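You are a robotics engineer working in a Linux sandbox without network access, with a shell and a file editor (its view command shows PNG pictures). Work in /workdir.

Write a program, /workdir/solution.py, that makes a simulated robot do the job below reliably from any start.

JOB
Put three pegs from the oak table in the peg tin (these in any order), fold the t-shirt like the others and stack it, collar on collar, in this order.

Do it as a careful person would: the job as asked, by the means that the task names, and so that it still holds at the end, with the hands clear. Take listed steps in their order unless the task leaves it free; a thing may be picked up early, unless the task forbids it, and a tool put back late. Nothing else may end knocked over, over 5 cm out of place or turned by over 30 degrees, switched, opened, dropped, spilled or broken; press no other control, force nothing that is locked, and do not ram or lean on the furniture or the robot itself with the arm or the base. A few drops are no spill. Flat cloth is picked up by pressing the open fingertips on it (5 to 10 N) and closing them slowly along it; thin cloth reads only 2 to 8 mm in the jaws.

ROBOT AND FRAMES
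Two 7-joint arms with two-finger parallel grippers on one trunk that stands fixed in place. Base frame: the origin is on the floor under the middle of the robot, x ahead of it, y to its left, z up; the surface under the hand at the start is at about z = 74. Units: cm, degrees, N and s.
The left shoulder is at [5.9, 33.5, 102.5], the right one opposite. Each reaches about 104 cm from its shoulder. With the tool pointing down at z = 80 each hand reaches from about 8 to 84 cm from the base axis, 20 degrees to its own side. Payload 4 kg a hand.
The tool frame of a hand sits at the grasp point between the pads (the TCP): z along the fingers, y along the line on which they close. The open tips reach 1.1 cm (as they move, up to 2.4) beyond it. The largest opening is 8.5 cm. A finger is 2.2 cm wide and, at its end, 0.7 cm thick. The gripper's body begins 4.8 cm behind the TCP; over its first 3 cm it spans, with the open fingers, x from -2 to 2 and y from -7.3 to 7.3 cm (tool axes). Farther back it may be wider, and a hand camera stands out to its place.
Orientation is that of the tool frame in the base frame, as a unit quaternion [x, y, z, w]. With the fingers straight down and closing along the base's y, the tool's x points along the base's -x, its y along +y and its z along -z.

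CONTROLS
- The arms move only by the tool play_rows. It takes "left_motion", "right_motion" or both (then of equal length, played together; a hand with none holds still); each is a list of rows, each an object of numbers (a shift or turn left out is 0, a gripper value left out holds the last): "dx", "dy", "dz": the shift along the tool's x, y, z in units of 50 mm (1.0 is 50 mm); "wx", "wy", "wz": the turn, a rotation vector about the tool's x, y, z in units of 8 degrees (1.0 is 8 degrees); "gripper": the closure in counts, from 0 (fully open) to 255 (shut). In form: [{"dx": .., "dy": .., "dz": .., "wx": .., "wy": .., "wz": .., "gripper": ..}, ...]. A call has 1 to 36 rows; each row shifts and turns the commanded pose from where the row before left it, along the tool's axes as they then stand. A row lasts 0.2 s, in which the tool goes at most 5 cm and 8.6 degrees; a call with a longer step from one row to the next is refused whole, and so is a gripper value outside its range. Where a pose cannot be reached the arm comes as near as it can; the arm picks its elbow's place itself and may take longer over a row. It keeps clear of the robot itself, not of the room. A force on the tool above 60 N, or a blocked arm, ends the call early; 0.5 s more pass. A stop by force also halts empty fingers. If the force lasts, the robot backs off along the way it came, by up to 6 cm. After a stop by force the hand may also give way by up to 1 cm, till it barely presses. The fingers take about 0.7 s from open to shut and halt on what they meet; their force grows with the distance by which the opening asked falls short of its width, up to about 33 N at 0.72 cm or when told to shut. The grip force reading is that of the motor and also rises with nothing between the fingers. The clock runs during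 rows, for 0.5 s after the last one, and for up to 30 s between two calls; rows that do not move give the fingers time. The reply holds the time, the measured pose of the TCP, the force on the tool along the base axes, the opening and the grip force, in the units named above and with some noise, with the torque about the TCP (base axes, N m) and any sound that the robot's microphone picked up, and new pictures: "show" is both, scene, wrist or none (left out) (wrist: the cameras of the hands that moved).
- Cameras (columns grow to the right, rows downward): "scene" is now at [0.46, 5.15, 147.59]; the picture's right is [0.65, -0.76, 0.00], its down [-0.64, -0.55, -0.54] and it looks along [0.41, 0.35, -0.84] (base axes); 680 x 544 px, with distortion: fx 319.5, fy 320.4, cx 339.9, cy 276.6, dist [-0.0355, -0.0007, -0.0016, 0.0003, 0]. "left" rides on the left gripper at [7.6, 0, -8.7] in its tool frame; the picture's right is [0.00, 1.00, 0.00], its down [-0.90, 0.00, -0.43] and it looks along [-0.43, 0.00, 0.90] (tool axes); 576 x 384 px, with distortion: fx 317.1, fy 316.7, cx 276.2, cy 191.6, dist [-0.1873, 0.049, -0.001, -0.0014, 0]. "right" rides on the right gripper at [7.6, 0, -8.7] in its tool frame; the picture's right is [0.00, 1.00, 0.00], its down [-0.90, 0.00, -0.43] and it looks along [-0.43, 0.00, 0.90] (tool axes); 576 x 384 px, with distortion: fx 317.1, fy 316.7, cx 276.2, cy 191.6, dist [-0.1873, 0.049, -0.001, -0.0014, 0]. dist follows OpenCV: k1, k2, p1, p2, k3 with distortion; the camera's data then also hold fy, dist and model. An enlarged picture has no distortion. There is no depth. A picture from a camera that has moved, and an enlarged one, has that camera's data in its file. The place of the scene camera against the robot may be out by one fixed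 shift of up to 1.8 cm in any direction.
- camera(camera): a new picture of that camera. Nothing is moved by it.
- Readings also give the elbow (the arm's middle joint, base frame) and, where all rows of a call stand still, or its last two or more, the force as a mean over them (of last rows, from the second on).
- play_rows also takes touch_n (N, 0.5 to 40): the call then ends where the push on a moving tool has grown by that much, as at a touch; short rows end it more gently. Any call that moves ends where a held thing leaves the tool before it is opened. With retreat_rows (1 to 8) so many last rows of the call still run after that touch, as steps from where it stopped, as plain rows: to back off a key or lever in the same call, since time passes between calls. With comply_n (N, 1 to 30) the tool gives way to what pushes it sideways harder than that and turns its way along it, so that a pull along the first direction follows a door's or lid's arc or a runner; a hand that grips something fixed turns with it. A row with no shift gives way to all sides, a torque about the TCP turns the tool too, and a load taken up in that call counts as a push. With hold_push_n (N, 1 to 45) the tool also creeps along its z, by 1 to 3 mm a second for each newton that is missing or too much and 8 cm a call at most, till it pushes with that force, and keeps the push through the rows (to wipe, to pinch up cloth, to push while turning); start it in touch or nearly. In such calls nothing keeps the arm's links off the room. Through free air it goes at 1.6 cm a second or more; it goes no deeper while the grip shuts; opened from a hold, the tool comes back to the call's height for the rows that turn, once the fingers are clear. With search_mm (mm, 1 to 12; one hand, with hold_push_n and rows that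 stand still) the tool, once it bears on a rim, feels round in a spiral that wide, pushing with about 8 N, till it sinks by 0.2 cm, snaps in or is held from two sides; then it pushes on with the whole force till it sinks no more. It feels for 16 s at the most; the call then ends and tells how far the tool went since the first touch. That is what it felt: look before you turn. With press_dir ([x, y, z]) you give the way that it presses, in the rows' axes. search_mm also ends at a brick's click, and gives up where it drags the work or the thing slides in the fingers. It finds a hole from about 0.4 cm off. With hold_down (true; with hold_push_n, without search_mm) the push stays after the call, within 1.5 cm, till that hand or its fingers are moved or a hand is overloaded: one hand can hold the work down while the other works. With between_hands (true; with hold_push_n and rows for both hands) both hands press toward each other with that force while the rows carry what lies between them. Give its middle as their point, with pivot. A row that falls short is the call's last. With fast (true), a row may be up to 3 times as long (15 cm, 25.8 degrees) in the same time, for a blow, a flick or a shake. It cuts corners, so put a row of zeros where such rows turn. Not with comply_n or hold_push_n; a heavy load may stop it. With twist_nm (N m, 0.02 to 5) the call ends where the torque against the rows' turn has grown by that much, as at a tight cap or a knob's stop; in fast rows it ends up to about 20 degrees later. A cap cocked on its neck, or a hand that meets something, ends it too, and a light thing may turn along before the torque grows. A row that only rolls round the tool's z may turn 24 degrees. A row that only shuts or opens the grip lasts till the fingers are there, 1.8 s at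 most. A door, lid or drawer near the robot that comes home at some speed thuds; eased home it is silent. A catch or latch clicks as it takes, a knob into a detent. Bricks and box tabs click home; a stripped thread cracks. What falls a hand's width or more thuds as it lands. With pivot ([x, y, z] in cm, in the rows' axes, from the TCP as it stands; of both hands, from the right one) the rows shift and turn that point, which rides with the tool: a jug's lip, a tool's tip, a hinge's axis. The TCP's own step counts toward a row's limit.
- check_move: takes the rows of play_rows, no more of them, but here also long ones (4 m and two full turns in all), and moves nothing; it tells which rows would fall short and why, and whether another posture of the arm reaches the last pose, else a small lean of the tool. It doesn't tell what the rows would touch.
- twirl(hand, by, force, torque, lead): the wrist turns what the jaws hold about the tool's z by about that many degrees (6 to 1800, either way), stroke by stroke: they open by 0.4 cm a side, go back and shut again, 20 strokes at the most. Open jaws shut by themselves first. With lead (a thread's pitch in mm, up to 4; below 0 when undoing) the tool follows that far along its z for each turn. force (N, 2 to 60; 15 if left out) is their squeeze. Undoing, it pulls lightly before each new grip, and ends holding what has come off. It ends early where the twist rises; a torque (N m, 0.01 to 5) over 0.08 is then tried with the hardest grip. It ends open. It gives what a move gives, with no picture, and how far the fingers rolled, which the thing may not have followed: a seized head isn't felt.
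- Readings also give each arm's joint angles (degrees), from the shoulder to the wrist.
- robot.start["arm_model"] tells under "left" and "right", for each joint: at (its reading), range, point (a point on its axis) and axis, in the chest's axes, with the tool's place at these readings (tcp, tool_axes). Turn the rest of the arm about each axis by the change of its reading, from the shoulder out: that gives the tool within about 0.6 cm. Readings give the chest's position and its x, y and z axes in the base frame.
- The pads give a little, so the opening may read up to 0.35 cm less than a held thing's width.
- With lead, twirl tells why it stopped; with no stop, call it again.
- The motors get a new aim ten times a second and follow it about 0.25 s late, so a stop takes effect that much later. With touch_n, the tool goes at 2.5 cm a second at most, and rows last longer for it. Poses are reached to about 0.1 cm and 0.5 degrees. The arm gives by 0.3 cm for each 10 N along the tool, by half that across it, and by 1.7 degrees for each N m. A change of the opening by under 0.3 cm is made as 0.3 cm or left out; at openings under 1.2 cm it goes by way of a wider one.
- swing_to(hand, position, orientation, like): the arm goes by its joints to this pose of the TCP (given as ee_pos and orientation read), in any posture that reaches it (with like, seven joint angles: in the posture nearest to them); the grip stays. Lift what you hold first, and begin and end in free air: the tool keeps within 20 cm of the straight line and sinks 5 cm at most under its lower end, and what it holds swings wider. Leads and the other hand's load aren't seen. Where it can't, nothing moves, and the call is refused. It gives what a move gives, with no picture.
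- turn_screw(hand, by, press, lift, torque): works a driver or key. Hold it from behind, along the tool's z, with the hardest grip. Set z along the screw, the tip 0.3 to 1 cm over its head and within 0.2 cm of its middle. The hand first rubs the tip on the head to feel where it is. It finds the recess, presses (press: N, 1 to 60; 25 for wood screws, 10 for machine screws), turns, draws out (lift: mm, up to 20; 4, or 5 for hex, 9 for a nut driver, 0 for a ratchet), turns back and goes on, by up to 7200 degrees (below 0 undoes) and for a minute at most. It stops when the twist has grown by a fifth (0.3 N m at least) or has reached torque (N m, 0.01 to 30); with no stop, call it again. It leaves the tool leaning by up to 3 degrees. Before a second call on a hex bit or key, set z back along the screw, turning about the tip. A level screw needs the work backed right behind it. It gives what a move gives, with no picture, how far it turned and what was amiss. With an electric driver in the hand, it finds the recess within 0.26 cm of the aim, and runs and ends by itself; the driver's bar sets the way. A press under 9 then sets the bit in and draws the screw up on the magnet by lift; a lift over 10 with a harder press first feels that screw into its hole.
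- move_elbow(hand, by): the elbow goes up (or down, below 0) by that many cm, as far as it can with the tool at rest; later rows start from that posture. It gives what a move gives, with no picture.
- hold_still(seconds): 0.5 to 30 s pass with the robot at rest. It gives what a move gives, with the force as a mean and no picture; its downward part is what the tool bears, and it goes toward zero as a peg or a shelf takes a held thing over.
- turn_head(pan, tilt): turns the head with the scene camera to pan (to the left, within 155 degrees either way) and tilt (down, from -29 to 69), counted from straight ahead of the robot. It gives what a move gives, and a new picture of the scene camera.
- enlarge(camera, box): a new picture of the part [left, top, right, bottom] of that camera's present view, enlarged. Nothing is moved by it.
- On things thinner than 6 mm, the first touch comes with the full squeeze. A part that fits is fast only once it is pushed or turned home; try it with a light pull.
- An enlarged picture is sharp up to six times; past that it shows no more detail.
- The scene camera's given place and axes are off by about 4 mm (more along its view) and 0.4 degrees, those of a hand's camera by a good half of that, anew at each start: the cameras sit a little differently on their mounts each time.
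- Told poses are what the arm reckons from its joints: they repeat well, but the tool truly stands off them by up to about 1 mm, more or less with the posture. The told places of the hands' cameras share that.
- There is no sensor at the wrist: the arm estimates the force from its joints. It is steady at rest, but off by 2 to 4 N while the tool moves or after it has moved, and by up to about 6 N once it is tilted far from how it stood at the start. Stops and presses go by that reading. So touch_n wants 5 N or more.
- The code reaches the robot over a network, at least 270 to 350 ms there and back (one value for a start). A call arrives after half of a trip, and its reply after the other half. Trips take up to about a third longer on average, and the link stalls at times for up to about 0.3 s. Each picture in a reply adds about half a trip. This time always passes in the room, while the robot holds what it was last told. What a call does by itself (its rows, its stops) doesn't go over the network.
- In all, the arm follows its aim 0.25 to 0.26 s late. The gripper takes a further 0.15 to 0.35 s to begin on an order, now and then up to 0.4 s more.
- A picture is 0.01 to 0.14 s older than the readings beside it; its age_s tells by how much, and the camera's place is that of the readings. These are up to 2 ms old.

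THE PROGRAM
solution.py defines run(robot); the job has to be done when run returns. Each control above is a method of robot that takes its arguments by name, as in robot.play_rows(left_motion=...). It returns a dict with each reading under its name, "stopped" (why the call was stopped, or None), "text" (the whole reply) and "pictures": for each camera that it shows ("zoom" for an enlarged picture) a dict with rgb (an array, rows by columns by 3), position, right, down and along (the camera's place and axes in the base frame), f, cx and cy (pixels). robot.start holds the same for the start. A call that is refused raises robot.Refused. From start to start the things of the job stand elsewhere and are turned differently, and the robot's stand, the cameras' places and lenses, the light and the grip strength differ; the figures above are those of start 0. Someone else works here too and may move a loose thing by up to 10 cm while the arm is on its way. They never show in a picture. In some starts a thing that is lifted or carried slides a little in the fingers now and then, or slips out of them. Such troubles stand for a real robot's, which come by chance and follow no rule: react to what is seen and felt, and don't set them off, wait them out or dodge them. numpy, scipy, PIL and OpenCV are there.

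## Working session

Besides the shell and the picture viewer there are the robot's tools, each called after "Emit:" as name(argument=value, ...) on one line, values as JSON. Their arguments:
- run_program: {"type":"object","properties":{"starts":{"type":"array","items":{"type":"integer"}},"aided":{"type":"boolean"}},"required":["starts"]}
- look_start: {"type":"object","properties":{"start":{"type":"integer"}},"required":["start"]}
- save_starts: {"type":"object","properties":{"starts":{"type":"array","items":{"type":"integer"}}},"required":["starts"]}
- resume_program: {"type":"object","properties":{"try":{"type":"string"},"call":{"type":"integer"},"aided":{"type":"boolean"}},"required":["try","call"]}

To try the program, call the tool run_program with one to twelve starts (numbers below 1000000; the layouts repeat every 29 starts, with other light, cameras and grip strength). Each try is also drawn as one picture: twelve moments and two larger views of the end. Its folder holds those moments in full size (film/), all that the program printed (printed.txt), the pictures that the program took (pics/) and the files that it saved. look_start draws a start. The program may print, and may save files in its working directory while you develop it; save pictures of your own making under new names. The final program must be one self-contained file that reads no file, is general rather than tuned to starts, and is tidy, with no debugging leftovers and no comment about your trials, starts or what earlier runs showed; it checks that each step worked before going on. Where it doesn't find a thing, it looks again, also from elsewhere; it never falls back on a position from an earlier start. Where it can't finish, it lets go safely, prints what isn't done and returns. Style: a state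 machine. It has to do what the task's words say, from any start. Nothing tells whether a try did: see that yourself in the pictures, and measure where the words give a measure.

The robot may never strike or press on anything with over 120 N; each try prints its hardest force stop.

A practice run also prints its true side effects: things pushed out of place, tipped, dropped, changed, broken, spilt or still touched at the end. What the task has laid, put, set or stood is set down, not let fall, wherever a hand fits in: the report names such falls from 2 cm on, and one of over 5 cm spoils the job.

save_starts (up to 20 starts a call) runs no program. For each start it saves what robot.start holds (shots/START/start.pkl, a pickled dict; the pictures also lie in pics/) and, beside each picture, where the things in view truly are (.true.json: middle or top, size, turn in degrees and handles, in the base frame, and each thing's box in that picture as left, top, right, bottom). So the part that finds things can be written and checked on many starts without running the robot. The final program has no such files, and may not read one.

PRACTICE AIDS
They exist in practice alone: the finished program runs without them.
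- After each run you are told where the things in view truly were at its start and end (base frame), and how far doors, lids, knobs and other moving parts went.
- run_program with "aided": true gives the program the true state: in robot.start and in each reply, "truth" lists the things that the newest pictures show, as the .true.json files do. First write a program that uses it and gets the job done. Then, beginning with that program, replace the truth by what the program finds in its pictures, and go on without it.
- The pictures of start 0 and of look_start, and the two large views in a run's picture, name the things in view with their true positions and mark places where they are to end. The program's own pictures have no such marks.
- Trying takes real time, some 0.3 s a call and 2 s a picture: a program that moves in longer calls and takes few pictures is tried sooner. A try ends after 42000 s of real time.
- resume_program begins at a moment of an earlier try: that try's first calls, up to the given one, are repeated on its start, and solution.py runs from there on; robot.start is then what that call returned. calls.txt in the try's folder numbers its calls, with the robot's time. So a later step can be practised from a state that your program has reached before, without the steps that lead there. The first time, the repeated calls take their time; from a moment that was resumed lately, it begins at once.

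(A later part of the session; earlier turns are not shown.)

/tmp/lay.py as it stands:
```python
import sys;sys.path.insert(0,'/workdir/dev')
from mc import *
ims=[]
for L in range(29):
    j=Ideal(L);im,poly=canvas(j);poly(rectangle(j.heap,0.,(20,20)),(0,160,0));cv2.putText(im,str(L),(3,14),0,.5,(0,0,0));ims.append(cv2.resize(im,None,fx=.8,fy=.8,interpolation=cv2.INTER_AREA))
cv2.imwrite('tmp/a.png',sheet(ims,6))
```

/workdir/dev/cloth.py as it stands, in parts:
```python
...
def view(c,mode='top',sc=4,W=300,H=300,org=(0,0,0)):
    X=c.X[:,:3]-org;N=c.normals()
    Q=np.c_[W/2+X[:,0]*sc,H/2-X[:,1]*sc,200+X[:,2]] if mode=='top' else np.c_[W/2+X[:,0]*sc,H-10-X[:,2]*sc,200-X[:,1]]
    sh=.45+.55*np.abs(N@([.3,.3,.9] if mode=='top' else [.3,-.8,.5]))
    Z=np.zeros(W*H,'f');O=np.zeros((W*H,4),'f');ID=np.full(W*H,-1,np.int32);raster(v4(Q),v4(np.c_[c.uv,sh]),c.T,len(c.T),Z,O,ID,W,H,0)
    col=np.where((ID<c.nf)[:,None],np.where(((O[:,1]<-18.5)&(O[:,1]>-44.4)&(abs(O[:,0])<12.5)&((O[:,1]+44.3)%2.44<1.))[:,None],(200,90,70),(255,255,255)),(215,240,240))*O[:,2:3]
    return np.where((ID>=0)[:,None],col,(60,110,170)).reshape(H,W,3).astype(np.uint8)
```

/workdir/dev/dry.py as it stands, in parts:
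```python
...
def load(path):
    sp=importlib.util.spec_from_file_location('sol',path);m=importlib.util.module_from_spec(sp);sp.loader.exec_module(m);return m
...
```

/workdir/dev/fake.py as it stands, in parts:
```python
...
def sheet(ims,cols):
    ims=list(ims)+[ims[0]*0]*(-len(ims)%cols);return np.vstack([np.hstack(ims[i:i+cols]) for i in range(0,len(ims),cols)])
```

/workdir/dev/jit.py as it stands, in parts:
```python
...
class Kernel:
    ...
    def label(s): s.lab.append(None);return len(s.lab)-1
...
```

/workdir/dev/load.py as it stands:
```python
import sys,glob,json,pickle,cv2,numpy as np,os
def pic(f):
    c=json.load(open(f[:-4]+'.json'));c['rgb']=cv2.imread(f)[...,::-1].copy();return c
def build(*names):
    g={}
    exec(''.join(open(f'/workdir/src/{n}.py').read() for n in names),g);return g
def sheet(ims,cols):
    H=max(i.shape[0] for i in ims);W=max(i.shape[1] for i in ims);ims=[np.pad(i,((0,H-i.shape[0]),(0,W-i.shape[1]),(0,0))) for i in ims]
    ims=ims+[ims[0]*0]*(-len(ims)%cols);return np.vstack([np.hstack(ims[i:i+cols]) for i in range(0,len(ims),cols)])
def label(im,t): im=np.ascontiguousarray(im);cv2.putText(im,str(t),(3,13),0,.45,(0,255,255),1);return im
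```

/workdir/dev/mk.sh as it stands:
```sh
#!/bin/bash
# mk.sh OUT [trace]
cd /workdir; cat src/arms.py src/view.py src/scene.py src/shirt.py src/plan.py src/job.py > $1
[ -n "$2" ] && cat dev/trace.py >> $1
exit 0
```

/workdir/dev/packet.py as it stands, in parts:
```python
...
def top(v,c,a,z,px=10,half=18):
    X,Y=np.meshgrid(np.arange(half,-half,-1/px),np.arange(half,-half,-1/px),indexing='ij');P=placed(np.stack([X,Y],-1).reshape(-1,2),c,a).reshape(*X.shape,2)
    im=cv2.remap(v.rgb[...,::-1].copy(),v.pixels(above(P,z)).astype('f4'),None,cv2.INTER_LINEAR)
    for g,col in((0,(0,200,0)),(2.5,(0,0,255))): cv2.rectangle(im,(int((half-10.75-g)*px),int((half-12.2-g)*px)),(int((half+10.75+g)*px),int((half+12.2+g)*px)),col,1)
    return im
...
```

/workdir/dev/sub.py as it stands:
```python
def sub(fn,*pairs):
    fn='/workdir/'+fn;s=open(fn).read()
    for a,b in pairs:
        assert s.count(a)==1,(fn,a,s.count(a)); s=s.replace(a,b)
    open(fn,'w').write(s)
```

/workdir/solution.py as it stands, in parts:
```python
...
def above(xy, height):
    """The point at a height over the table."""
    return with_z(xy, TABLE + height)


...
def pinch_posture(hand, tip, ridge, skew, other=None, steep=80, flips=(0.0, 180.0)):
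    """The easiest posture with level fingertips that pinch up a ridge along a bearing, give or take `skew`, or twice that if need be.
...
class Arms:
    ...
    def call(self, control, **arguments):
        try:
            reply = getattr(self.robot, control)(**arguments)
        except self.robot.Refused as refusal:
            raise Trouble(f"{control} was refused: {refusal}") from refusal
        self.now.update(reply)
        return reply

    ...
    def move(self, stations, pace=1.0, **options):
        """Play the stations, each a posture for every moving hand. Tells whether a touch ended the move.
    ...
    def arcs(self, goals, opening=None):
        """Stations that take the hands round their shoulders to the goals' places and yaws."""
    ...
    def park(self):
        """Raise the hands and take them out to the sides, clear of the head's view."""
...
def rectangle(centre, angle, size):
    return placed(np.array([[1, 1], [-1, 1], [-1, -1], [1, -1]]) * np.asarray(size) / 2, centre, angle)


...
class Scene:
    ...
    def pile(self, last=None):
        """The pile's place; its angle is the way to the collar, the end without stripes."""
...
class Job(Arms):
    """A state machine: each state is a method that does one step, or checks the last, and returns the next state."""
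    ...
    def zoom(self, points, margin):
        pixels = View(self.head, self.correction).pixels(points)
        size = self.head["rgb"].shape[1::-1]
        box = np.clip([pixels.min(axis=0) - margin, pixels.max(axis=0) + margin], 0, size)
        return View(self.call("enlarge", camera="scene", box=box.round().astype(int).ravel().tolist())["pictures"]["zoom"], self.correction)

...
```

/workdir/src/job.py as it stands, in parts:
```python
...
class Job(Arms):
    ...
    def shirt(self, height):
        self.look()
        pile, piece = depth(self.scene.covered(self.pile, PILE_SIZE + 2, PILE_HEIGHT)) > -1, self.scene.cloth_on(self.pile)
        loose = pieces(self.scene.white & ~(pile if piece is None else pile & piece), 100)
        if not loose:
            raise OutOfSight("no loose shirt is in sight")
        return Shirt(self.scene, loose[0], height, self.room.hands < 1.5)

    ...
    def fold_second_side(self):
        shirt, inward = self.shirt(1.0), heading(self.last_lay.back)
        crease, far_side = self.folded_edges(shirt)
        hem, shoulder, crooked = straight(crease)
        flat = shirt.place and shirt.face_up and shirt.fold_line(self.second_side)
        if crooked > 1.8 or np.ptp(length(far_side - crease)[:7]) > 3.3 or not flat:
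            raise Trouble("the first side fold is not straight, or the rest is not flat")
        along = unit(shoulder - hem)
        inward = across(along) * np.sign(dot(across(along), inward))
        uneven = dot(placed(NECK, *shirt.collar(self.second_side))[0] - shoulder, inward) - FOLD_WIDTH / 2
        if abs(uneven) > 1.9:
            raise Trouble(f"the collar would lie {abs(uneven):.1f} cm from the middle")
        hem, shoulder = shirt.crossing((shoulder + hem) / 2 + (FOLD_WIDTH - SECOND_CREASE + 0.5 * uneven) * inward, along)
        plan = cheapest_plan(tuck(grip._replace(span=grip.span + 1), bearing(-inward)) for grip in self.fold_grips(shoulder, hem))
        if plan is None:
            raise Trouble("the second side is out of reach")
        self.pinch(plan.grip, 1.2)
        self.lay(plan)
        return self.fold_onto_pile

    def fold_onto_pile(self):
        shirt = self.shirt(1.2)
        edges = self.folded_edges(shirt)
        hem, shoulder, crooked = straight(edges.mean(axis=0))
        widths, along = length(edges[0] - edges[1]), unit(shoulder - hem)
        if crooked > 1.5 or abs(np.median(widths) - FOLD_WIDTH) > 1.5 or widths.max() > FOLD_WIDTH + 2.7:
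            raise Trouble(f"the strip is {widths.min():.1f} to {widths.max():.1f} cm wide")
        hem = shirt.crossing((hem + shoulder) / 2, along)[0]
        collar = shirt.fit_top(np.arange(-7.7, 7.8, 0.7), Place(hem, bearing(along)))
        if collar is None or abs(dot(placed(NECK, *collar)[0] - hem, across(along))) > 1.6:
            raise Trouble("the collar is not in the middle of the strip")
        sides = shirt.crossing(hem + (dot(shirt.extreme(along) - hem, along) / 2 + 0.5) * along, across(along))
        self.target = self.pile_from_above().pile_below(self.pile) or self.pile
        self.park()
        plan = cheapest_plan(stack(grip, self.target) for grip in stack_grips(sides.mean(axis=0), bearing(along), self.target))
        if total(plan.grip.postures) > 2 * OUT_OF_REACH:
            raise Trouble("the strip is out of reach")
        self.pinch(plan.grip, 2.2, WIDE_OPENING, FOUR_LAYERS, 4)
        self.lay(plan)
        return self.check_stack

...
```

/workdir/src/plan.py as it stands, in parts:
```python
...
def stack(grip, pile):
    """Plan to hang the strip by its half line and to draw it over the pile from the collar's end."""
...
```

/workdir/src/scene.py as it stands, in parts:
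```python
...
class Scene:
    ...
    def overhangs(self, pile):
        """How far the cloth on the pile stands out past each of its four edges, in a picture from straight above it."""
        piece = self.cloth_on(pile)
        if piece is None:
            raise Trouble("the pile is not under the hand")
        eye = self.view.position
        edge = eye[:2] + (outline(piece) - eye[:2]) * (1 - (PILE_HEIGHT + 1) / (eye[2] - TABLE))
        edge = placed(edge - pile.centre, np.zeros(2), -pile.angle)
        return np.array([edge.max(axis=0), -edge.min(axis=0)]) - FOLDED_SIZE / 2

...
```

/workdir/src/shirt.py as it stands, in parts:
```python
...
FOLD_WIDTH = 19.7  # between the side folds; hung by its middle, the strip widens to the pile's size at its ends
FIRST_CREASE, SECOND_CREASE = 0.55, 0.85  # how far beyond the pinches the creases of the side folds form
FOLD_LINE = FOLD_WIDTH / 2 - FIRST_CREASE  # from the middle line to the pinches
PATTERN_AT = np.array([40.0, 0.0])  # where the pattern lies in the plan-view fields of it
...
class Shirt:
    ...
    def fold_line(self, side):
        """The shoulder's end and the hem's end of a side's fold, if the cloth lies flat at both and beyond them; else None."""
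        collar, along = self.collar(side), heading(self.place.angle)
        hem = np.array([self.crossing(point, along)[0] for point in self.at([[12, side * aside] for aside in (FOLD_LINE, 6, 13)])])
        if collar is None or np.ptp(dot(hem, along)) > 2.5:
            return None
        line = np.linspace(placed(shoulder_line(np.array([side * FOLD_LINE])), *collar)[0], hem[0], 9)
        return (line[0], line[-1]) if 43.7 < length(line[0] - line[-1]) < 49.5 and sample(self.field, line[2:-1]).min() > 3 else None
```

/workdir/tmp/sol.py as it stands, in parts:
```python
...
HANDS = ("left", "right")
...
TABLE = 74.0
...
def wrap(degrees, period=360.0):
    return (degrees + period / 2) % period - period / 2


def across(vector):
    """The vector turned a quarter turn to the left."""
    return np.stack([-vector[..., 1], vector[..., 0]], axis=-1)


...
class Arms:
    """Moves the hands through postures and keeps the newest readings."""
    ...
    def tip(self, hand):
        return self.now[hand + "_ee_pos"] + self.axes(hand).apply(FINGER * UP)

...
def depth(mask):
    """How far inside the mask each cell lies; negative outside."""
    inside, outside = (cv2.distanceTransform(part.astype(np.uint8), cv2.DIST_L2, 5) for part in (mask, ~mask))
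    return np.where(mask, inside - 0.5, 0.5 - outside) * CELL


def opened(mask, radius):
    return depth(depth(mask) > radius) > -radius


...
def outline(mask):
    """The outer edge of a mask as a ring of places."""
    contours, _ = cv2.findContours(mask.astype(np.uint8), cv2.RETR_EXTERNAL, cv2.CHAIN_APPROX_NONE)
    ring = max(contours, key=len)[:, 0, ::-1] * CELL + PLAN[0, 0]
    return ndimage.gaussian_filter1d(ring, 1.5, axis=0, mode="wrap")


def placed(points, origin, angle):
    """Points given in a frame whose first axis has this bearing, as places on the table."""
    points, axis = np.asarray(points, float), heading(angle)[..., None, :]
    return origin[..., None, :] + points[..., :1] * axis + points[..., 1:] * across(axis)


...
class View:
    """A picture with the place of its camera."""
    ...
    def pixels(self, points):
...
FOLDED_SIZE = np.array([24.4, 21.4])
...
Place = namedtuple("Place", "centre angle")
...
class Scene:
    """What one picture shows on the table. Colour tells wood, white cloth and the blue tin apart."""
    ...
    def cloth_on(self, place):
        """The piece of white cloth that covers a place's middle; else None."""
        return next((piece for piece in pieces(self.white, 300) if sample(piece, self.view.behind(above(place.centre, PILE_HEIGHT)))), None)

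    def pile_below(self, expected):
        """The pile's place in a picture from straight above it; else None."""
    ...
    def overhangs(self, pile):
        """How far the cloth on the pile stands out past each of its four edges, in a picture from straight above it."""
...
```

View /workdir/tmp/b.png

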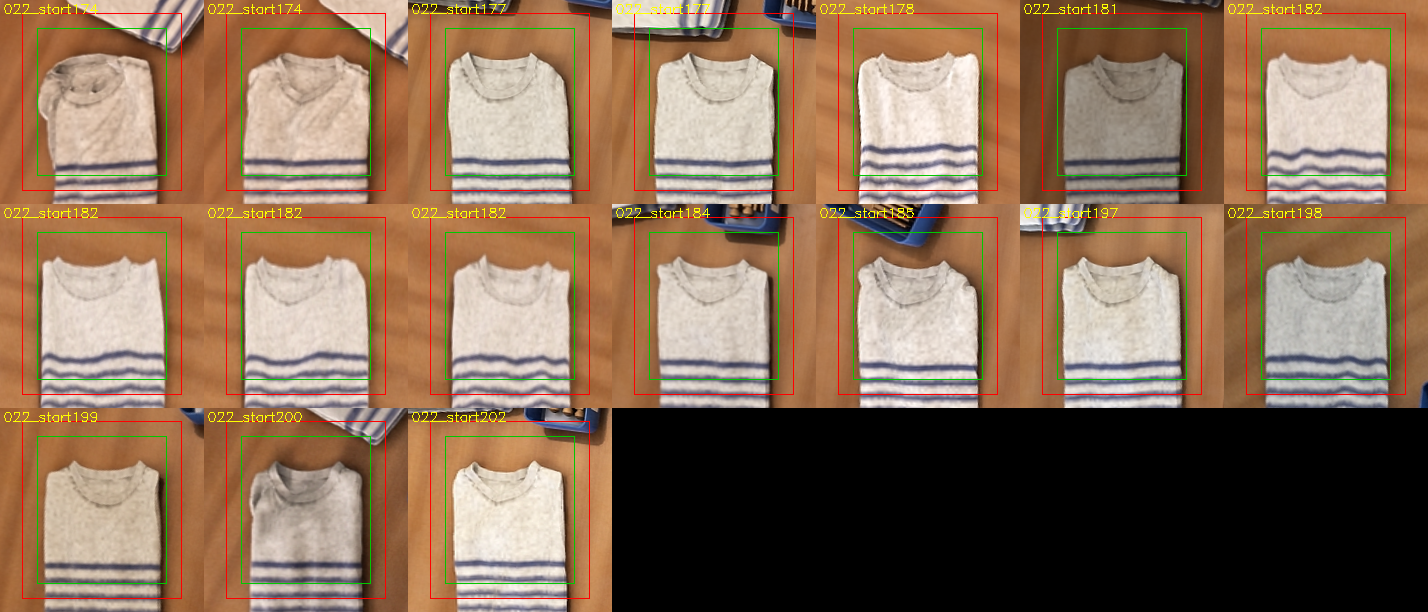

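```bash
cd /workdir && export OMP_NUM_THREADS=1 OPENBLAS_NUM_THREADS=1; python3 - <<'E'
import sys;sys.path.insert(0,'dev')
from sub import sub
sub('src/shirt.py',('''FIRST_CREASE, SECOND_CREASE = 0.55, 0.85  # how far beyond the pinches the creases of the side folds form
FOLD_LINE = FOLD_WIDTH / 2 - FIRST_CREASE  #''','''FIRST_CREASE, SECOND_CREASE = 0.55, 0.25  # how far beyond the pinches the creases of the side folds form
CREEP = 0.6  # how far the first crease rolls outward while the second side is folded
FOLD_LINE = FOLD_WIDTH / 2 - FIRST_CREASE - CREEP  #'''),("43.7 < length","43.9 < length"))
sub('src/job.py',("- shoulder, inward) - FOLD_WIDTH / 2","- shoulder, inward) + CREEP - FOLD_WIDTH / 2"),
("(FOLD_WIDTH - SECOND_CREASE + 0.5 * uneven)","(FOLD_WIDTH - CREEP - SECOND_CREASE + 0.5 * uneven)"),
("across(along))) > 1.6:","across(along))) > 1.9:"))
E
cat > dev/targets.py <<'E'
"""targets.py RUNS: the pile as found from above against the truth, and the packet's reach in both frames."""
import sys,re,ast;sys.path.insert(0,'/workdir/dev')
from replay import *
for d in sys.argv[1:]:
    V=[]
    for f in sorted(glob.glob(d+'/st*.pkl')):
        s=pickle.load(open(f,'rb'));k,p=list(s['pictures'].items())[0]
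        if k in HANDS and p['position'][2]>112: V.append((s,k,p))
    if len(V)<2: continue
    def scene(s,k,p):
        a=Arms(types.SimpleNamespace(start=s));v=View(p);v.rgb[int(v.pixels(a.tip(k))[1])-10:]=0;return Scene(v,s['job']['table'])
    s=V[-2][0];T=sorted([t for t in s['truth'] if t['name']=='folded white t-shirt'],key=lambda t:-t['centre'][2])
    if not T: continue
    true=Place(np.array(T[0]['centre'][:2]),T[0]['yaw']+90.)
    tg=scene(*V[-2]).pile_below(Place(*s['job']['pile']));sc=scene(*V[-1])
    rel=lambda q:placed((q-true.centre)[None],np.zeros(2),-true.angle)[0].round(1)
    print(d[5:],V[-1][1][0],'target',rel(tg.centre),'%.1f'%wrap(tg.angle-true.angle),'lower',[(rel(np.array(t['centre'][:2])).tolist(),t['yaw']+90-true.angle) for t in T[1:]],'over',sc.overhangs(tg).round(1).tolist(),'true',sc.overhangs(true).round(1).tolist())
E
python3 dev/targets.py runs/020* runs/022*; python3 - <<'E'
import pickle,glob
s=pickle.load(open(sorted(glob.glob('/workdir/runs/022_start182/st*.pkl'))[-1],'rb'))
for t in s['truth']:
    if 'shirt' in t['name']: print(t)
E
```

```text
020_start146 r target [ 0.2 -0.2] 0.9 lower [([1.1, 0.5], -2.0)] over [[1.0, 1.5], [0.0, 0.9]] true [[1.1, 1.4], [-0.2, 1.1]]
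020_start147 r target [ 0.  -0.4] -0.3 lower [([1.3, 1.0], -2.0)] over [[0.7, 0.3], [-0.0, 1.4]] true [[0.8, -0.1], [0.0, 1.8]]
020_start150 l target [ 0.2 -0.2] -0.8 lower [([0.9, 0.4], -3.0)] over [[1.4, 0.6], [-0.5, 2.5]] true [[1.7, 0.4], [-0.7, 2.9]]
020_start151 r target [-0.1 -0.2] -0.7 lower [([0.9, 0.4], -3.0)] over [[0.9, 1.4], [-0.5, 0.7]] true [[0.7, 1.2], [-0.3, 1.0]]
020_start154 r target [-0.3  0.1] -0.5 lower [([0.9, -0.0], -3.0)] over [[1.0, 0.7], [0.0, 1.1]] true [[0.8, 0.7], [0.3, 1.1]]
020_start163 l target [-0.1 -0.1] -0.5 lower [([1.0, 0.5], -3.0)] over [[0.3, 1.7], [1.5, -0.6]] true [[0.2, 1.5], [1.5, -0.5]]
020_start167 r target [-0.1  0.3] -0.4 lower [([0.9, 0.0], -3.0)] over [[0.2, -0.0], [-0.1, 2.1]] true [[-0.0, 0.2], [0.1, 1.8]]
022_start174 l target [-0.  -0.4] 0.9 lower [([0.9, -0.0], -3.0)] over [[1.2, 0.1], [-0.5, 1.1]] true [[1.2, -0.2], [-0.5, 1.4]]
022_start177 r target [ 0.2 -0. ] -0.4 lower [([1.3, 1.0], -3.0)] over [[1.7, 0.0], [-0.5, 1.0]] true [[1.9, 0.0], [-0.7, 1.1]]
022_start178 r target [-0.3 -0.1] -0.6 lower [([1.4, 0.9], -3.0)] over [[0.8, 0.9], [-0.4, 0.1]] true [[0.5, 0.8], [-0.1, 0.3]]
022_start181 r target [-0. -0.] 0.8 lower [([0.9, 0.6], -2.0)] over [[1.3, 0.1], [-0.6, 0.8]] true [[1.4, 0.2], [-0.6, 0.7]]
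022_start182 r target [0.1 0. ] 0.0 lower [([0.9, 0.1], -2.0)] over [[1.0, 1.4], [-0.5, 1.3]] true [[1.1, 1.4], [-0.6, 1.3]]
022_start184 r target [ 0. -0.] 0.6 lower [([1.3, 1.0], -2.0)] over [[1.2, 0.4], [-0.5, 0.3]] true [[1.3, 0.4], [-0.6, 0.3]]
022_start185 r target [-0.2 -0.1] -0.2 lower [([1.1, -0.2], -3.0)] over [[0.9, 0.2], [-0.3, 1.4]] true [[0.7, 0.1], [-0.0, 1.5]]
022_start197 r target [-0.1 -0. ] -0.1 lower [([0.9, 0.4], -2.0)] over [[0.8, -0.5], [-0.2, 0.6]] true [[0.7, -0.5], [-0.0, 0.6]]
022_start198 r target [-0.1 -0. ] -0.0 lower [([1.3, 1.1], -3.0)] over [[1.0, 0.8], [-0.0, 0.6]] true [[0.9, 0.7], [0.1, 0.7]]
022_start199 r target [-0.1 -0.1] 0.3 lower [([1.0, 0.3], -2.0)] over [[1.0, 1.2], [-0.5, -0.3]] true [[0.8, 1.2], [-0.4, -0.2]]
022_start200 r target [ 0.  -0.2] 0.1 lower [([1.0, -0.1], -2.0)] over [[1.0, -0.7], [-0.6, 0.9]] true [[1.1, -0.9], [-0.6, 1.2]]
022_start202 r target [ 0.2 -0. ] -0.3 lower [([1.4, 1.0], -3.0)] over [[0.8, 1.6], [-0.5, -0.7]] true [[0.9, 1.6], [-0.6, -0.6]]
{'name': 'white t-shirt', 'centre': [63.9, -32.8, 79.7], 'corners': [[54.1, -24.3, 80.2], [52.7, -41.8, 79.8], [75.3, -43.4, 78.9], [75.7, -24.3, 78.4]], 'top_z': 82.4, 'own_corners': [[74.9, -28.8, 78.5], [75.0, -42.5, 78.1], [68.5, -28.9, 79.6], [69.1, -31.9, 79.1]], 'lies_open': 0.27, 'neck': [75.9, -34.7, 78.7]}
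{'name': 'folded white t-shirt', 'centre': [64.0, -33.1, 77.1], 'size': [21.5, 24.4, 2.1], 'yaw': -92.0, 'tilt': 0, 'foot_top_z': [76.1, 78.1]}
{'name': 'folded white t-shirt', 'centre': [64.9, -33.0, 75.0], 'size': [21.5, 24.4, 2.1], 'yaw': -94.0, 'tilt': 0, 'foot_top_z': [73.8, 76.2]}
```

```bash
cd /workdir && export OMP_NUM_THREADS=1 OPENBLAS_NUM_THREADS=1; cat > dev/masks.py <<'E'
import sys,re,ast;sys.path.insert(0,'/workdir/dev')
from replay import *
from packet import top
ims=[]
for d in sys.argv[1:]:
    V=[]
    for f in sorted(glob.glob(d+'/st*.pkl')):
        s=pickle.load(open(f,'rb'));k,p=list(s['pictures'].items())[0]
        if k in HANDS and p['position'][2]>112: V.append((s,k,p))
    s,k,p=V[-1];a=Arms(types.SimpleNamespace(start=s));v=View(p);v.rgb[int(v.pixels(a.tip(k))[1])-10:]=0;sc=Scene(v,s['job']['table'])
    t=max([t for t in s['truth'] if t['name']=='folded white t-shirt'],key=lambda t:t['centre'][2]);pl=Place(np.array(t['centre'][:2]),t['yaw']+90.)
    im=top(v,*pl,4.7,px=11);eye=v.position;e=eye[:2]+(outline(sc.cloth_on(pl))-eye[:2])*(1-4.7/(eye[2]-TABLE));e=placed(e-pl.centre,np.zeros(2),-pl.angle)
    cv2.polylines(im,[np.stack([(18-e[:,1])*11,(18-e[:,0])*11],-1).round().astype('i4')],True,(255,0,0),1);ims.append(label(im,d[5:]))
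cv2.imwrite('tmp/a.png',sheet(ims,3))
E
python3 dev/masks.py runs/022_start182 runs/022_start177 runs/022_start202
```

```text
(no output)
```

View /workdir/tmp/a.png

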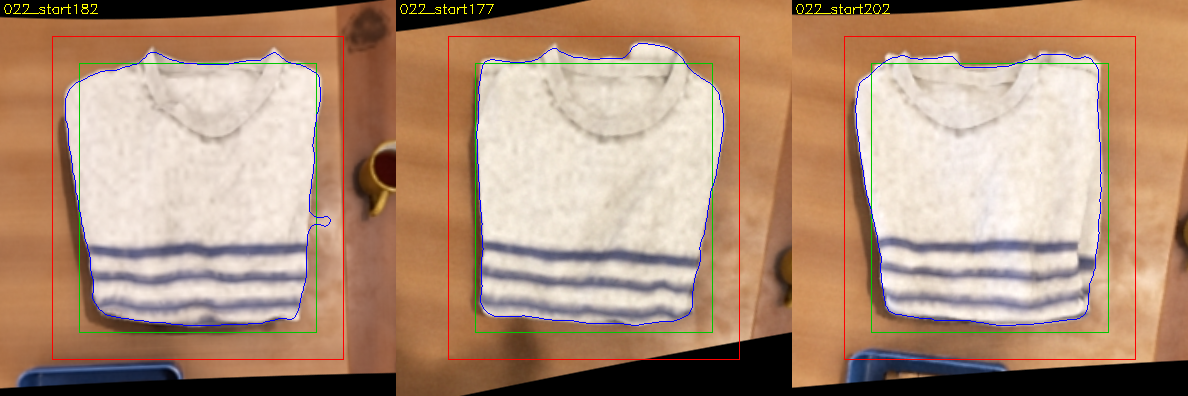

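```bash
cd /workdir && export OMP_NUM_THREADS=1 OPENBLAS_NUM_THREADS=1; cat > tmp/dbg.py <<'E'
import sys,re,ast;sys.path.insert(0,'/workdir/dev')
from replay import *
for d in sys.argv[1:]:
    V=[]
    for f in sorted(glob.glob(d+'/st*.pkl')):
        s=pickle.load(open(f,'rb'));k,p=list(s['pictures'].items())[0]
        if k in HANDS and p['position'][2]>112: V.append((s,k,p))
    if len(V)<2: continue
    s,k,p=V[-1];a=Arms(types.SimpleNamespace(start=s));v=View(p);v.rgb[int(v.pixels(a.tip(k))[1])-10:]=0;sc=Scene(v,s['job']['table'])
    T=[t for t in s['truth'] if t['name']=='folded white t-shirt']
    if not T: continue
    t=max(T,key=lambda t:t['centre'][2]);pl=Place(np.array(t['centre'][:2]),t['yaw']+90.);piece=sc.cloth_on(pl);m=np.median(sc.blue[piece])
    dd=depth(piece);out=(dd<-1)&(dd>-6)&(depth(sc.top)>2.5)&(depth(sc.tin_mask)<-2)&(sc.light>.3)
    def ov(pc):
        eye=v.position;e=eye[:2]+(outline(pc)-eye[:2])*(1-4.7/(eye[2]-TABLE));e=placed(e-pl.centre,np.zeros(2),-pl.angle);return (np.array([e.max(0),-e.min(0)])-FOLDED_SIZE/2).round(1).ravel().tolist()
    print(d[5:],'cloth %.2f'%m,'wood98 %.2f'%np.percentile(sc.blue[out],98),ov(piece),ov(opened(piece&(sc.blue>.7*m),.4)),ov(opened(piece,.9)))
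E
python3 tmp/dbg.py runs/019* runs/020* runs/022*
```

```text
019_start120 cloth 0.55 wood98 0.03 [1.5, 0.9, -0.6, 0.5] [1.5, 0.9, -0.6, 0.5] [1.4, 0.9, -0.6, 0.5]
019_start126 cloth 0.62 wood98 0.29 [0.8, 1.6, -0.7, 1.7] [0.8, 1.6, -0.7, 1.7] [0.8, 1.6, -0.7, 1.7]
019_start130 cloth 0.61 wood98 0.31 [1.1, 0.8, -0.4, 0.5] [1.1, 0.8, -0.4, 0.5] [1.0, 0.8, -0.4, 0.5]
020_start146 cloth 0.70 wood98 0.31 [1.1, 1.4, -0.2, 1.1] [0.9, 1.2, -0.2, 1.1] [0.9, 1.4, -0.2, 1.1]
020_start147 cloth 0.70 wood98 0.31 [0.8, -0.1, 0.0, 1.8] [0.8, -0.1, -0.1, 1.8] [0.7, -0.1, 0.0, 1.8]
020_start150 cloth 0.68 wood98 0.31 [1.7, 0.4, -0.7, 2.9] [1.6, 0.3, -0.8, 2.8] [1.4, 0.4, -0.7, 2.9]
020_start151 cloth 0.57 wood98 0.10 [0.7, 1.2, -0.3, 1.0] [0.7, 1.2, -0.3, 1.0] [0.5, 1.2, -0.4, 1.0]
020_start154 cloth 0.73 wood98 0.32 [0.8, 0.7, 0.3, 1.1] [0.8, 0.7, 0.3, 0.9] [0.7, 0.7, 0.3, 1.1]
020_start163 cloth 0.66 wood98 0.29 [0.2, 1.5, 1.5, -0.5] [0.2, 1.4, 1.5, -0.5] [0.2, 1.5, 1.5, -0.5]
020_start167 cloth 0.62 wood98 1.35 [0.8, 0.5, -0.5, 1.6] [0.8, 0.5, -0.5, 1.6] [0.7, 0.5, -0.5, 1.6]
022_start174 cloth 0.72 wood98 0.26 [1.2, -0.2, -0.5, 1.4] [1.1, -0.2, -0.5, 1.3] [1.2, -0.2, -0.5, 1.4]
022_start177 cloth 0.68 wood98 0.30 [1.9, 0.0, -0.7, 1.1] [1.9, 0.0, -0.7, 1.0] [1.9, 0.0, -0.7, 1.1]
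022_start178 cloth 0.62 wood98 0.16 [0.5, 0.8, -0.1, 0.3] [0.5, 0.8, -0.1, 0.3] [0.4, 0.8, -0.1, 0.3]
022_start181 cloth 0.62 wood98 0.17 [1.4, 0.2, -0.6, 0.7] [1.4, 0.2, -0.6, 0.7] [1.3, 0.2, -0.6, 0.7]
022_start182 cloth 0.63 wood98 1.35 [1.1, 1.4, -0.6, 1.3] [1.1, 1.4, -0.6, 0.4] [1.0, 1.4, -0.6, 0.4]
022_start184 cloth 0.67 wood98 0.28 [1.3, 0.4, -0.6, 0.3] [1.3, 0.4, -0.6, 0.2] [1.3, 0.4, -0.6, 0.3]
022_start185 cloth 0.60 wood98 0.22 [0.7, 0.1, -0.0, 1.5] [0.7, 0.1, -0.0, 1.5] [0.7, 0.1, -0.0, 1.5]
022_start197 cloth 0.53 wood98 0.07 [0.7, -0.5, -0.0, 0.6] [0.7, -0.5, -0.0, 0.6] [0.6, -0.5, -0.0, 0.6]
022_start198 cloth 0.65 wood98 0.24 [0.9, 0.7, 0.1, 0.7] [0.8, 0.7, 0.1, 0.6] [0.7, 0.7, 0.1, 0.7]
022_start199 cloth 0.69 wood98 0.31 [0.8, 1.2, -0.4, -0.2] [0.8, 1.2, -0.4, -0.3] [0.8, 1.2, -0.4, -0.2]
022_start200 cloth 0.58 wood98 0.26 [1.1, -0.9, -0.6, 1.2] [1.1, -0.9, -0.6, 1.2] [1.1, -0.9, -0.6, 1.2]
022_start202 cloth 0.62 wood98 1.39 [0.9, 1.6, -0.6, -0.6] [0.9, 1.6, -0.6, -0.6] [0.9, 1.6, -0.6, -0.6]
```

```bash
cd /workdir && export OMP_NUM_THREADS=1 OPENBLAS_NUM_THREADS=1; python3 - <<'E'
import sys;sys.path.insert(0,'dev')
from sub import sub
sub('src/scene.py',('''        eye = self.view.position
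        edge = eye[:2] + (outline(piece) - eye[:2])''','''        eye, piece = self.view.position, opened(piece & (self.blue > 0.7 * np.median(self.blue[piece])), 0.7)
        edge = eye[:2] + (outline(piece) - eye[:2])'''))
E
ls runs/022_start200 runs/022_start200/film | head -40; cat dev/from_strip.py
```

```text
runs/022_start200:
calls.txt
film
film.png
log.txt
pics
printed.txt
solution.py
st003.pkl
st004.pkl
st005.pkl
st007.pkl
st008.pkl
st011.pkl
st013.pkl
st018.pkl
st025.pkl
st027.pkl
st032.pkl
st039.pkl
st041.pkl
st046.pkl
st053.pkl
st054.pkl
st055.pkl
st064.pkl
st075.pkl
st086.pkl
st099.pkl
st110.pkl
st121.pkl
st123.pkl
st131.pkl
st136.pkl

runs/022_start200/film:
00_0s.png
01_19s.png
02_44s.png
03_71s.png

def _restore(self):
    self.table,self.correction,self.tin,self.pile=np.array(_S['table']),np.array(_S['correction']),Place(np.array(_S['tin'][0]),_S['tin'][1]),Place(np.array(_S['pile'][0]),_S['pile'][1])
    self.head=self.call('camera',camera='scene')['pictures']['scene'];self.pegs_in=3;self.pinches=13-1
    self.last_lay=Lay(0,None,[(np.array(_S['middle']),_S['angle'],1)],_S['back'])
    return self.fold_onto_pile
Job.survey=_restore
```

View /workdir/runs/022_start200/film.png

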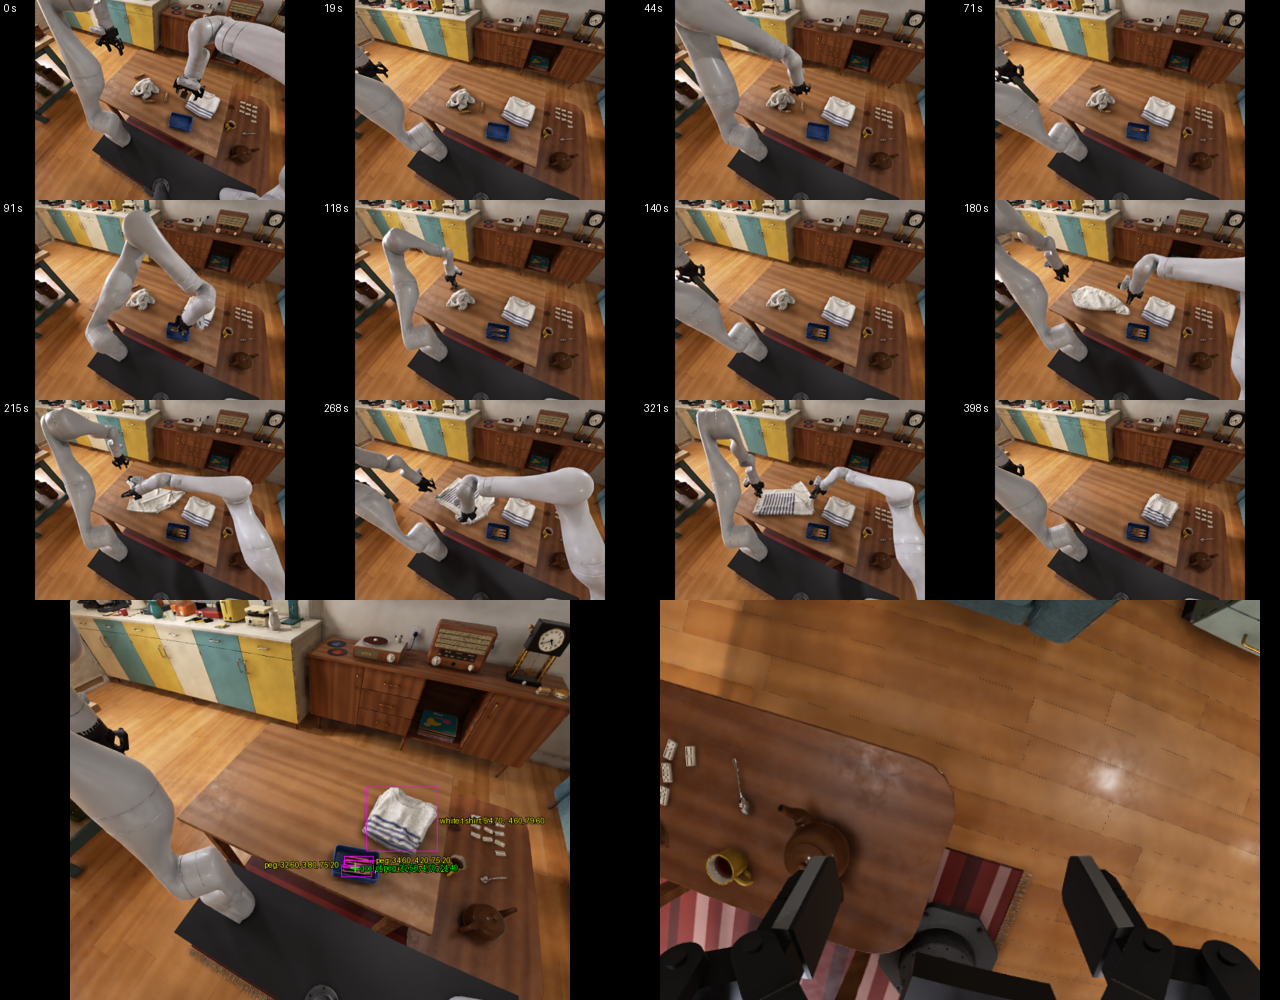

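```bash
cd /workdir && export OMP_NUM_THREADS=1 OPENBLAS_NUM_THREADS=1; tail -5 runs/022_start200/calls.txt | cut -c1-150; dev/mk.sh solution.py 1; python3 - <<'E'
import pickle,numpy as np
j=pickle.load(open('/workdir/runs/022_start200/st136.pkl','rb'))['job'];f=lambda a:np.asarray(a,float).tolist()
S=dict(table=f(j['table']),correction=f(j['correction']),tin=(f(j['tin'][0]),f(j['tin'][1])),pile=([54.9,-4.4],-6.0))
open('/workdir/solution.py','a').write(f'\n_S={S}\n'+'''
def _pat(self):
    self.table,self.correction,self.tin,self.pile=np.array(_S['table']),np.array(_S['correction']),Place(np.array(_S['tin'][0]),_S['tin'][1]),Place(np.array(_S['pile'][0]),_S['pile'][1])
    self.head=self.call('camera',camera='scene')['pictures']['scene'];self.pegs_in=3;self.stacked=True
    def shot():
        self.park();self.zoom(above(rectangle(*self.pile,(30,30)),5),5)
    shot()
    hand='right'
    for places in ([[-8,-5.5],[-8,0],[-8,5.5]],[[-3,-5],[-3,0],[-3,5]]):
        for i,p in enumerate(placed(places,*self.pile)):
            post=pinch_posture(hand,above(p,0),self.pile.angle+90,8,None,22)._replace(opening=0.)
            up=post._replace(tip=above(p,12))
            self.move((self.arcs({hand:post._replace(tip=above(p,16))},0.) if i==0 else [])+[{hand:up}])
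            self.move([{hand:post._replace(tip=above(p,3.6))}],0.3,touch_n=6)
            self.move([{hand:up}])
        shot()
    return None
Job.survey=_pat
''')
E
```

```text
135 388.0 s play_rows
136 388.4 s camera
137 390.5 s play_rows
138 394.7 s play_rows
139 398.0 s swing_to
```

Emit:
resume_program(try="022_start200", call=136, aided=true)

```text
start 200: the program ran to its end; ended at 463 s after 29 calls; force stops 0; side effects: none; picture: runs/023_start200/film.png
truly, at the start (base frame, cm): peg middle [57.6, 54.3, 74.8], turned -27.0 degrees; dolly tin top [32.8, 4.9, 74.4], turned 103.0 degrees; peg middle [47.8, 22.8, 74.8], turned 20.0 degrees; peg middle [38.1, 33.2, 74.8], turned -62.0 degrees; white t-shirt middle [47.0, 42.1, 77.3], its own corners (two of the hem, then the upper outer ends) [[44.1, 43.4, 77.3], [46.1, 38.7, 74.1], [50.3, 47.7, 74.1], [49.7, 30.2, 74.1]], the middle of its top edge [51.7, 39.3, 74.1], 18% lying open; peg tin middle [32.8, 4.9, 76.2], turned 103.0 degrees; folded white t-shirt middle [54.9, -4.4, 77.1], turned -96.0 degrees; folded white t-shirt middle [55.9, -4.6, 75.0], turned -98.0 degrees
truly, at the end (base frame, cm): peg middle [34.6, 4.2, 75.2], turned -74.0 degrees; dolly tin top [32.5, 4.7, 74.4], turned 103.0 degrees; peg middle [30.6, 3.7, 75.2], turned -76.0 degrees; peg middle [32.6, 3.8, 75.2], turned -76.0 degrees; white t-shirt middle [54.6, -4.5, 79.5], its own corners (two of the hem, then the upper outer ends) [[67.4, -2.7, 79.7], [66.9, -13.5, 78.7], [59.3, -3.6, 79.4], [59.5, -3.4, 79.5]], the middle of its top edge [65.2, -5.6, 78.9], 26% lying open
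```

```bash
cd /workdir && export OMP_NUM_THREADS=1 OPENBLAS_NUM_THREADS=1; cut -c1-200 runs/023_start200/log.txt | grep -E 'TRUE|touch'; python3 - <<'E'
import sys;sys.path.insert(0,'dev')
from load import *
ims=[]
for f in sorted(glob.glob('runs/023_start200/st*.pkl')):
    s=pickle.load(open(f,'rb'))
    if 'zoom' in s['pictures']: ims.append(cv2.resize(s['pictures']['zoom']['rgb'][...,::-1],(500,420)))
cv2.imwrite('tmp/a.png',sheet(ims,3))
E
```

```text
   TRUE [[67.5, -3.0, 79.6], [66.9, -13.5, 78.7], [59.3, -3.6, 79.4], [59.6, -3.3, 79.5]] [65.6, -6.0, 79.3] 0.26 82.2
#7 play_rows6 ['touch_n'] t=407.6 real=1328 r:[46.5, -9.0, 79.0] ln0 j3=-36 F[-0.7, -1.0, 2.1] o0.0 stopped in row 6 (right hand): the force on the tool changed by as muc
#10 play_rows6 ['touch_n'] t=415.0 real=1386 r:[47.0, -3.5, 78.8] ln0 j3=-35 F[-0.4, 0.8, 2.4] o0.0 stopped in row 6 (right hand): the force on the tool changed by as muc
#13 play_rows6 ['touch_n'] t=422.2 real=1446 r:[47.6, 1.9, 79.1] ln0 j3=-33 F[1.6, -1.8, 4.2] o0.0 stopped in row 6 (right hand): the force on the tool changed by as muc
   TRUE [[67.5, -2.9, 79.6], [66.9, -13.5, 78.7], [59.3, -3.6, 79.4], [59.6, -3.4, 79.5]] [65.4, -5.9, 79.1] 0.27 82.0
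#19 play_rows6 ['touch_n'] t=440.3 real=1516 r:[51.4, -9.0, 79.0] ln0 j3=-32 F[0.5, -1.3, 3.8] o0.0 stopped in row 6 (right hand): the force on the tool changed by as muc
#22 play_rows6 ['touch_n'] t=447.7 real=1572 r:[52.0, -4.0, 79.2] ln0 j3=-31 F[1.0, -2.2, 1.2] o0.0 stopped in row 6 (right hand): the force on the tool changed by as muc
#25 play_rows6 ['touch_n'] t=455.2 real=1618 r:[52.4, 0.9, 79.2] ln0 j3=-29 F[0.7, -0.4, 1.3] o0.0 stopped in row 6 (right hand): the force on the tool changed by as muc
   TRUE [[67.4, -2.7, 79.7], [66.9, -13.5, 78.7], [59.3, -3.6, 79.4], [59.5, -3.4, 79.5]] [65.2, -5.6, 78.9] 0.26 81.7
```

View /workdir/tmp/a.png

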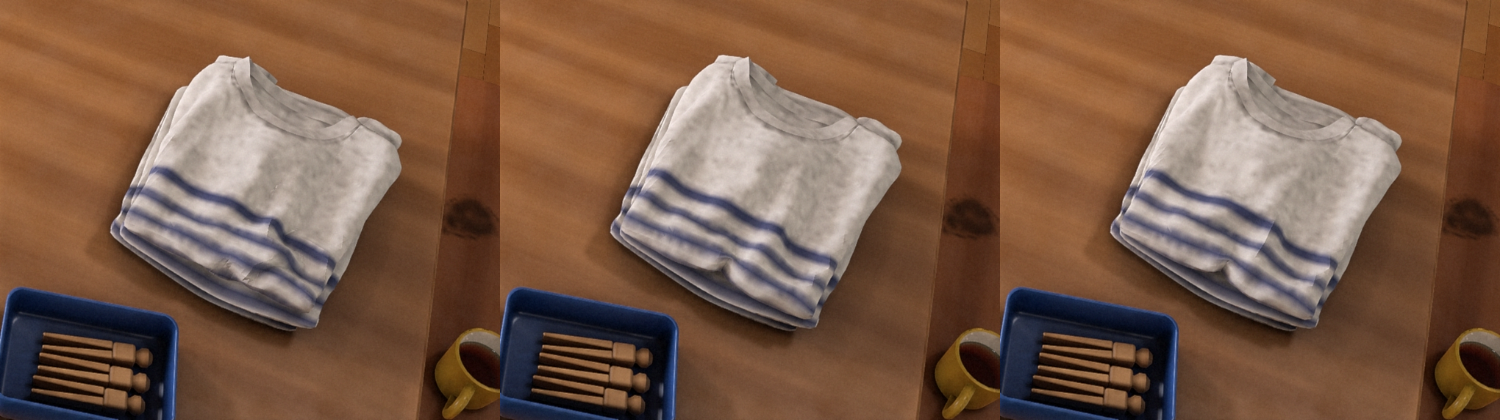

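```bash
cd /workdir && dev/mk.sh tmp/sol.py; wc tmp/sol.py; for n in 120 130 140 150; do echo $n $(awk -v n=$n 'length>n' tmp/sol.py | wc -l); done; for f in src/*.py; do awk -v f=$f 'length>132 {print f":"NR": "$0}' $f; done; python3 -c "import black" ; python3 -c "import autopep8"; which ruff yapf flake8
```

```text
 1577 10168 84160 tmp/sol.py
120 87
130 44
140 15
150 4
src/arms.py:156:     swerves, leans = grid(np.arange(-180.0, 180, 30 if keep_roll is None else 10), np.array([0.0, 8, 16, 24, 32, 39, 46, 52, 59, 67, 75, 82, 88]))
src/arms.py:168:     """The easiest posture with level fingertips that pinch up a ridge along a bearing, give or take `skew`, or twice that if need be.
src/arms.py:172:     skews, flips, leans = grid(np.array([-2, -1.4, -0.9, -0.45, 0, 0.45, 0.9, 1.4, 2]), np.array(flips), np.array([-22.0, -15, -7, 0, 9, 17, 24, 30, 36, 42, 48]))
src/job.py:18:     return {hand: p._replace(tip=p.tip + p.pointing * (height + 1.1 * length(p.pointing[:2])) / p.pointing[2]) for hand, p in postures.items()}
src/job.py:67:         return View(self.call("enlarge", camera="scene", box=box.round().astype(int).ravel().tolist())["pictures"]["zoom"], self.correction)
src/job.py:102:         postures = {hand: hold_posture(hand, above(place - 0.35 * height * heading(way), height), way, wish=aim(way, 24)) for hand, way in ways.items()}
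src/job.py:137:         misses = np.concatenate([sideways[3 * index:][:3] @ (self.tip(hand) - eye) for index, hand in enumerate(HANDS)] + [np.zeros(3)])
src/job.py:221:             put = Posture(above(self.slot().centre, 0), Rotation.from_euler("z", yaw - put.yaw, degrees=True).apply(put.pointing), yaw)
src/job.py:306:             self.move([{hand: p._replace(opening=opening) for hand, p in raised(weak, rise).items()} for rise in (0.3, 0.5, 0.7, 0.9, thickness)])
src/job.py:326:         rows = [{"gripper": closure(width), "dz": -rise / 5, "dx": stir * (-1) ** index} for index, (width, rise) in enumerate(zip(widths, rises))]
src/job.py:349:         stations = [station(grip, *stop) for stop in stops[:-2]] + [station(grip, *stop, trailing(plan.back)) for stop in stops[-2:]]
src/job.py:396:         back, aside, one_hand = heading(self.last_lay.back), heading(self.last_lay.stops[-1][1]), len(self.last_lay.grip.postures) == 1
src/job.py:414:             first, second = places = np.array([self.hold_at(shirt, end, 1.6) for end in shirt.at([corner.beyond for corner in corners])])
src/job.py:442:         plans = [(plan_first_side(grip, self.room, self.pile, side), side) for side, line in lines.items() if line for grip in self.fold_grips(*line)]
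src/plan.py:10: STRIP = np.stack(grid(np.linspace(0, SHIRT_LENGTH - 2, 10), np.linspace(-0.5, 0.5, 5) * FOLD_WIDTH), axis=-1)  # between the side folds
src/plan.py:57:     tips, lean = above(way, ndimage.maximum_filter1d(sample(heights, way), 7)), np.degrees(np.arcsin(dot(end.pointing[:2], heading(end.yaw))))
src/plan.py:58:     return [{hand: hold_posture(hand, tip, yaw, wish=aim(yaw, lean))} for tip, yaw in zip(tips[:-1:4], yaws[:-1:4])] + [{hand: end._replace(tip=tips[-1])}]
src/plan.py:76:     """The hand, its posture on a long wall of the tin and the shift that slide the tin, clear of the cloth, to the best of the goals."""
src/plan.py:78:     ways, floor = np.linspace(0, 1, 21)[:, None, None] * shifts, np.stack(grid(*[np.linspace(-0.5, 0.5, 5)] * 2), axis=-1) * TIN_SIZE
src/plan.py:127:     return {hand: hold_posture(hand, tips[hand], p.yaw + angle - grip.angle, partner(tips, hand), wish, roll(p.pointing, p.yaw) if grip.steady else None)
src/plan.py:175:         return sum(sample(field, lying(points)).max(axis=-1) for field, points in places if len(points)) + 0.2 * ((angle - grip.angle) / 90) ** 2
src/plan.py:197:     stops = [(grip.middle + shift * heading(inward), grip.angle, height) for shift, height in ((5, 8), (14.5, 16), (8, 9), (2, 3), (-0.5, 1))]
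src/plan.py:202:     """The grips on a strip's half line, as upright as can be, with each camera facing either way; `collar` is the strip's bearing."""
src/plan.py:205:     options = [[pinch_posture(hand, tips[hand], collar + 90, 8, partner(tips, hand), 22, [flip]) for flip in (0.0, 180.0)] for hand in order]
src/plan.py:212:     costs = [total(grip.postures) + sum(over(abs(p.yaw + turn - outward(hand, pile.centre)), 100, 160) for hand, p in grip.postures.items())
src/plan.py:264:     """Between two neighbouring corners, `ends` in the pattern, the shirt hangs flat. The side that hung lowest is best folded first."""
src/plan.py:266:         folds = [grip_cost(room, lying(hung(fold_pinches(side), *ends)), 25) + 1.5 * (side * ends[:, 1] > 0).all() for side in (1, -1)]
src/plan.py:280:     return spread(grip, room, hung(PATTERN, *ends), (-side,), ahead, hung(STRIP, *ends), hung(HALF_OUTLINE[[0, 3]] * [1, -side], *ends))
src/scene.py:8: PILE_OUTLINE = np.array([[-11.4, 3], [-11, 7], [-9, 9.8], [-6, 10], [-2, 10.2], [2, 10.3], [6, 10.5], [8, 10.5], [11.2, 7], [11.1, 0], [10.6, -7],
src/scene.py:9:                          [8, -10.1], [6, -10.2], [2, -10.3], [-2, -10.2], [-6, -9.8], [-9, -9.3], [-11.3, -7], [-11.7, -3]])  # seen from above
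src/scene.py:160:         return self.view.behind(above(pile.centre, PILE_HEIGHT)) - np.median(PLAN[top][striped >= np.percentile(striped, 90)], axis=0)
src/scene.py:164:         return next((piece for piece in pieces(self.white, 300) if sample(piece, self.view.behind(above(place.centre, PILE_HEIGHT)))), None)
src/shirt.py:7: HALF_OUTLINE = np.array([[0, 17.3], [29.3, 17.3], [28.5, 21.3], [37.5, 26.5], [43.3, 15.5], [47.1, 7], [48.5, 5.4], [47.3, 3], [46.9, 0]])
src/shirt.py:16: FLAT, SLEEVE_SWING, STRIPES = (depth(filled(both_sides(half) + PATTERN_AT)) for half in (HALF_OUTLINE, HALF_SLEEVE_SWING, HALF_STRIPES))
src/shirt.py:92:         """The pattern's place as this stretch of its upper edge tells it; None unless that lies flat and about where it is expected."""
src/shirt.py:113:         return (line[0], line[-1]) if 43.9 < length(line[0] - line[-1]) < 49.5 and sample(self.field, line[2:-1]).min() > 3 else NoneTraceback (most recent call last):
  File "<string>", line 1, in <module>
    import black
ModuleNotFoundError: No module named 'black'
Traceback (most recent call last):
  File "<string>", line 1, in <module>
    import autopep8
ModuleNotFoundError: No module named 'autopep8'
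which: no ruff in (/usr/local/sbin:/usr/local/bin:/usr/sbin:/usr/bin:/sbin:/bin)
which: no yapf in (/usr/local/sbin:/usr/local/bin:/usr/sbin:/usr/bin:/sbin:/bin)
which: no flake8 in (/usr/local/sbin:/usr/local/bin:/usr/sbin:/usr/bin:/sbin:/bin)
```

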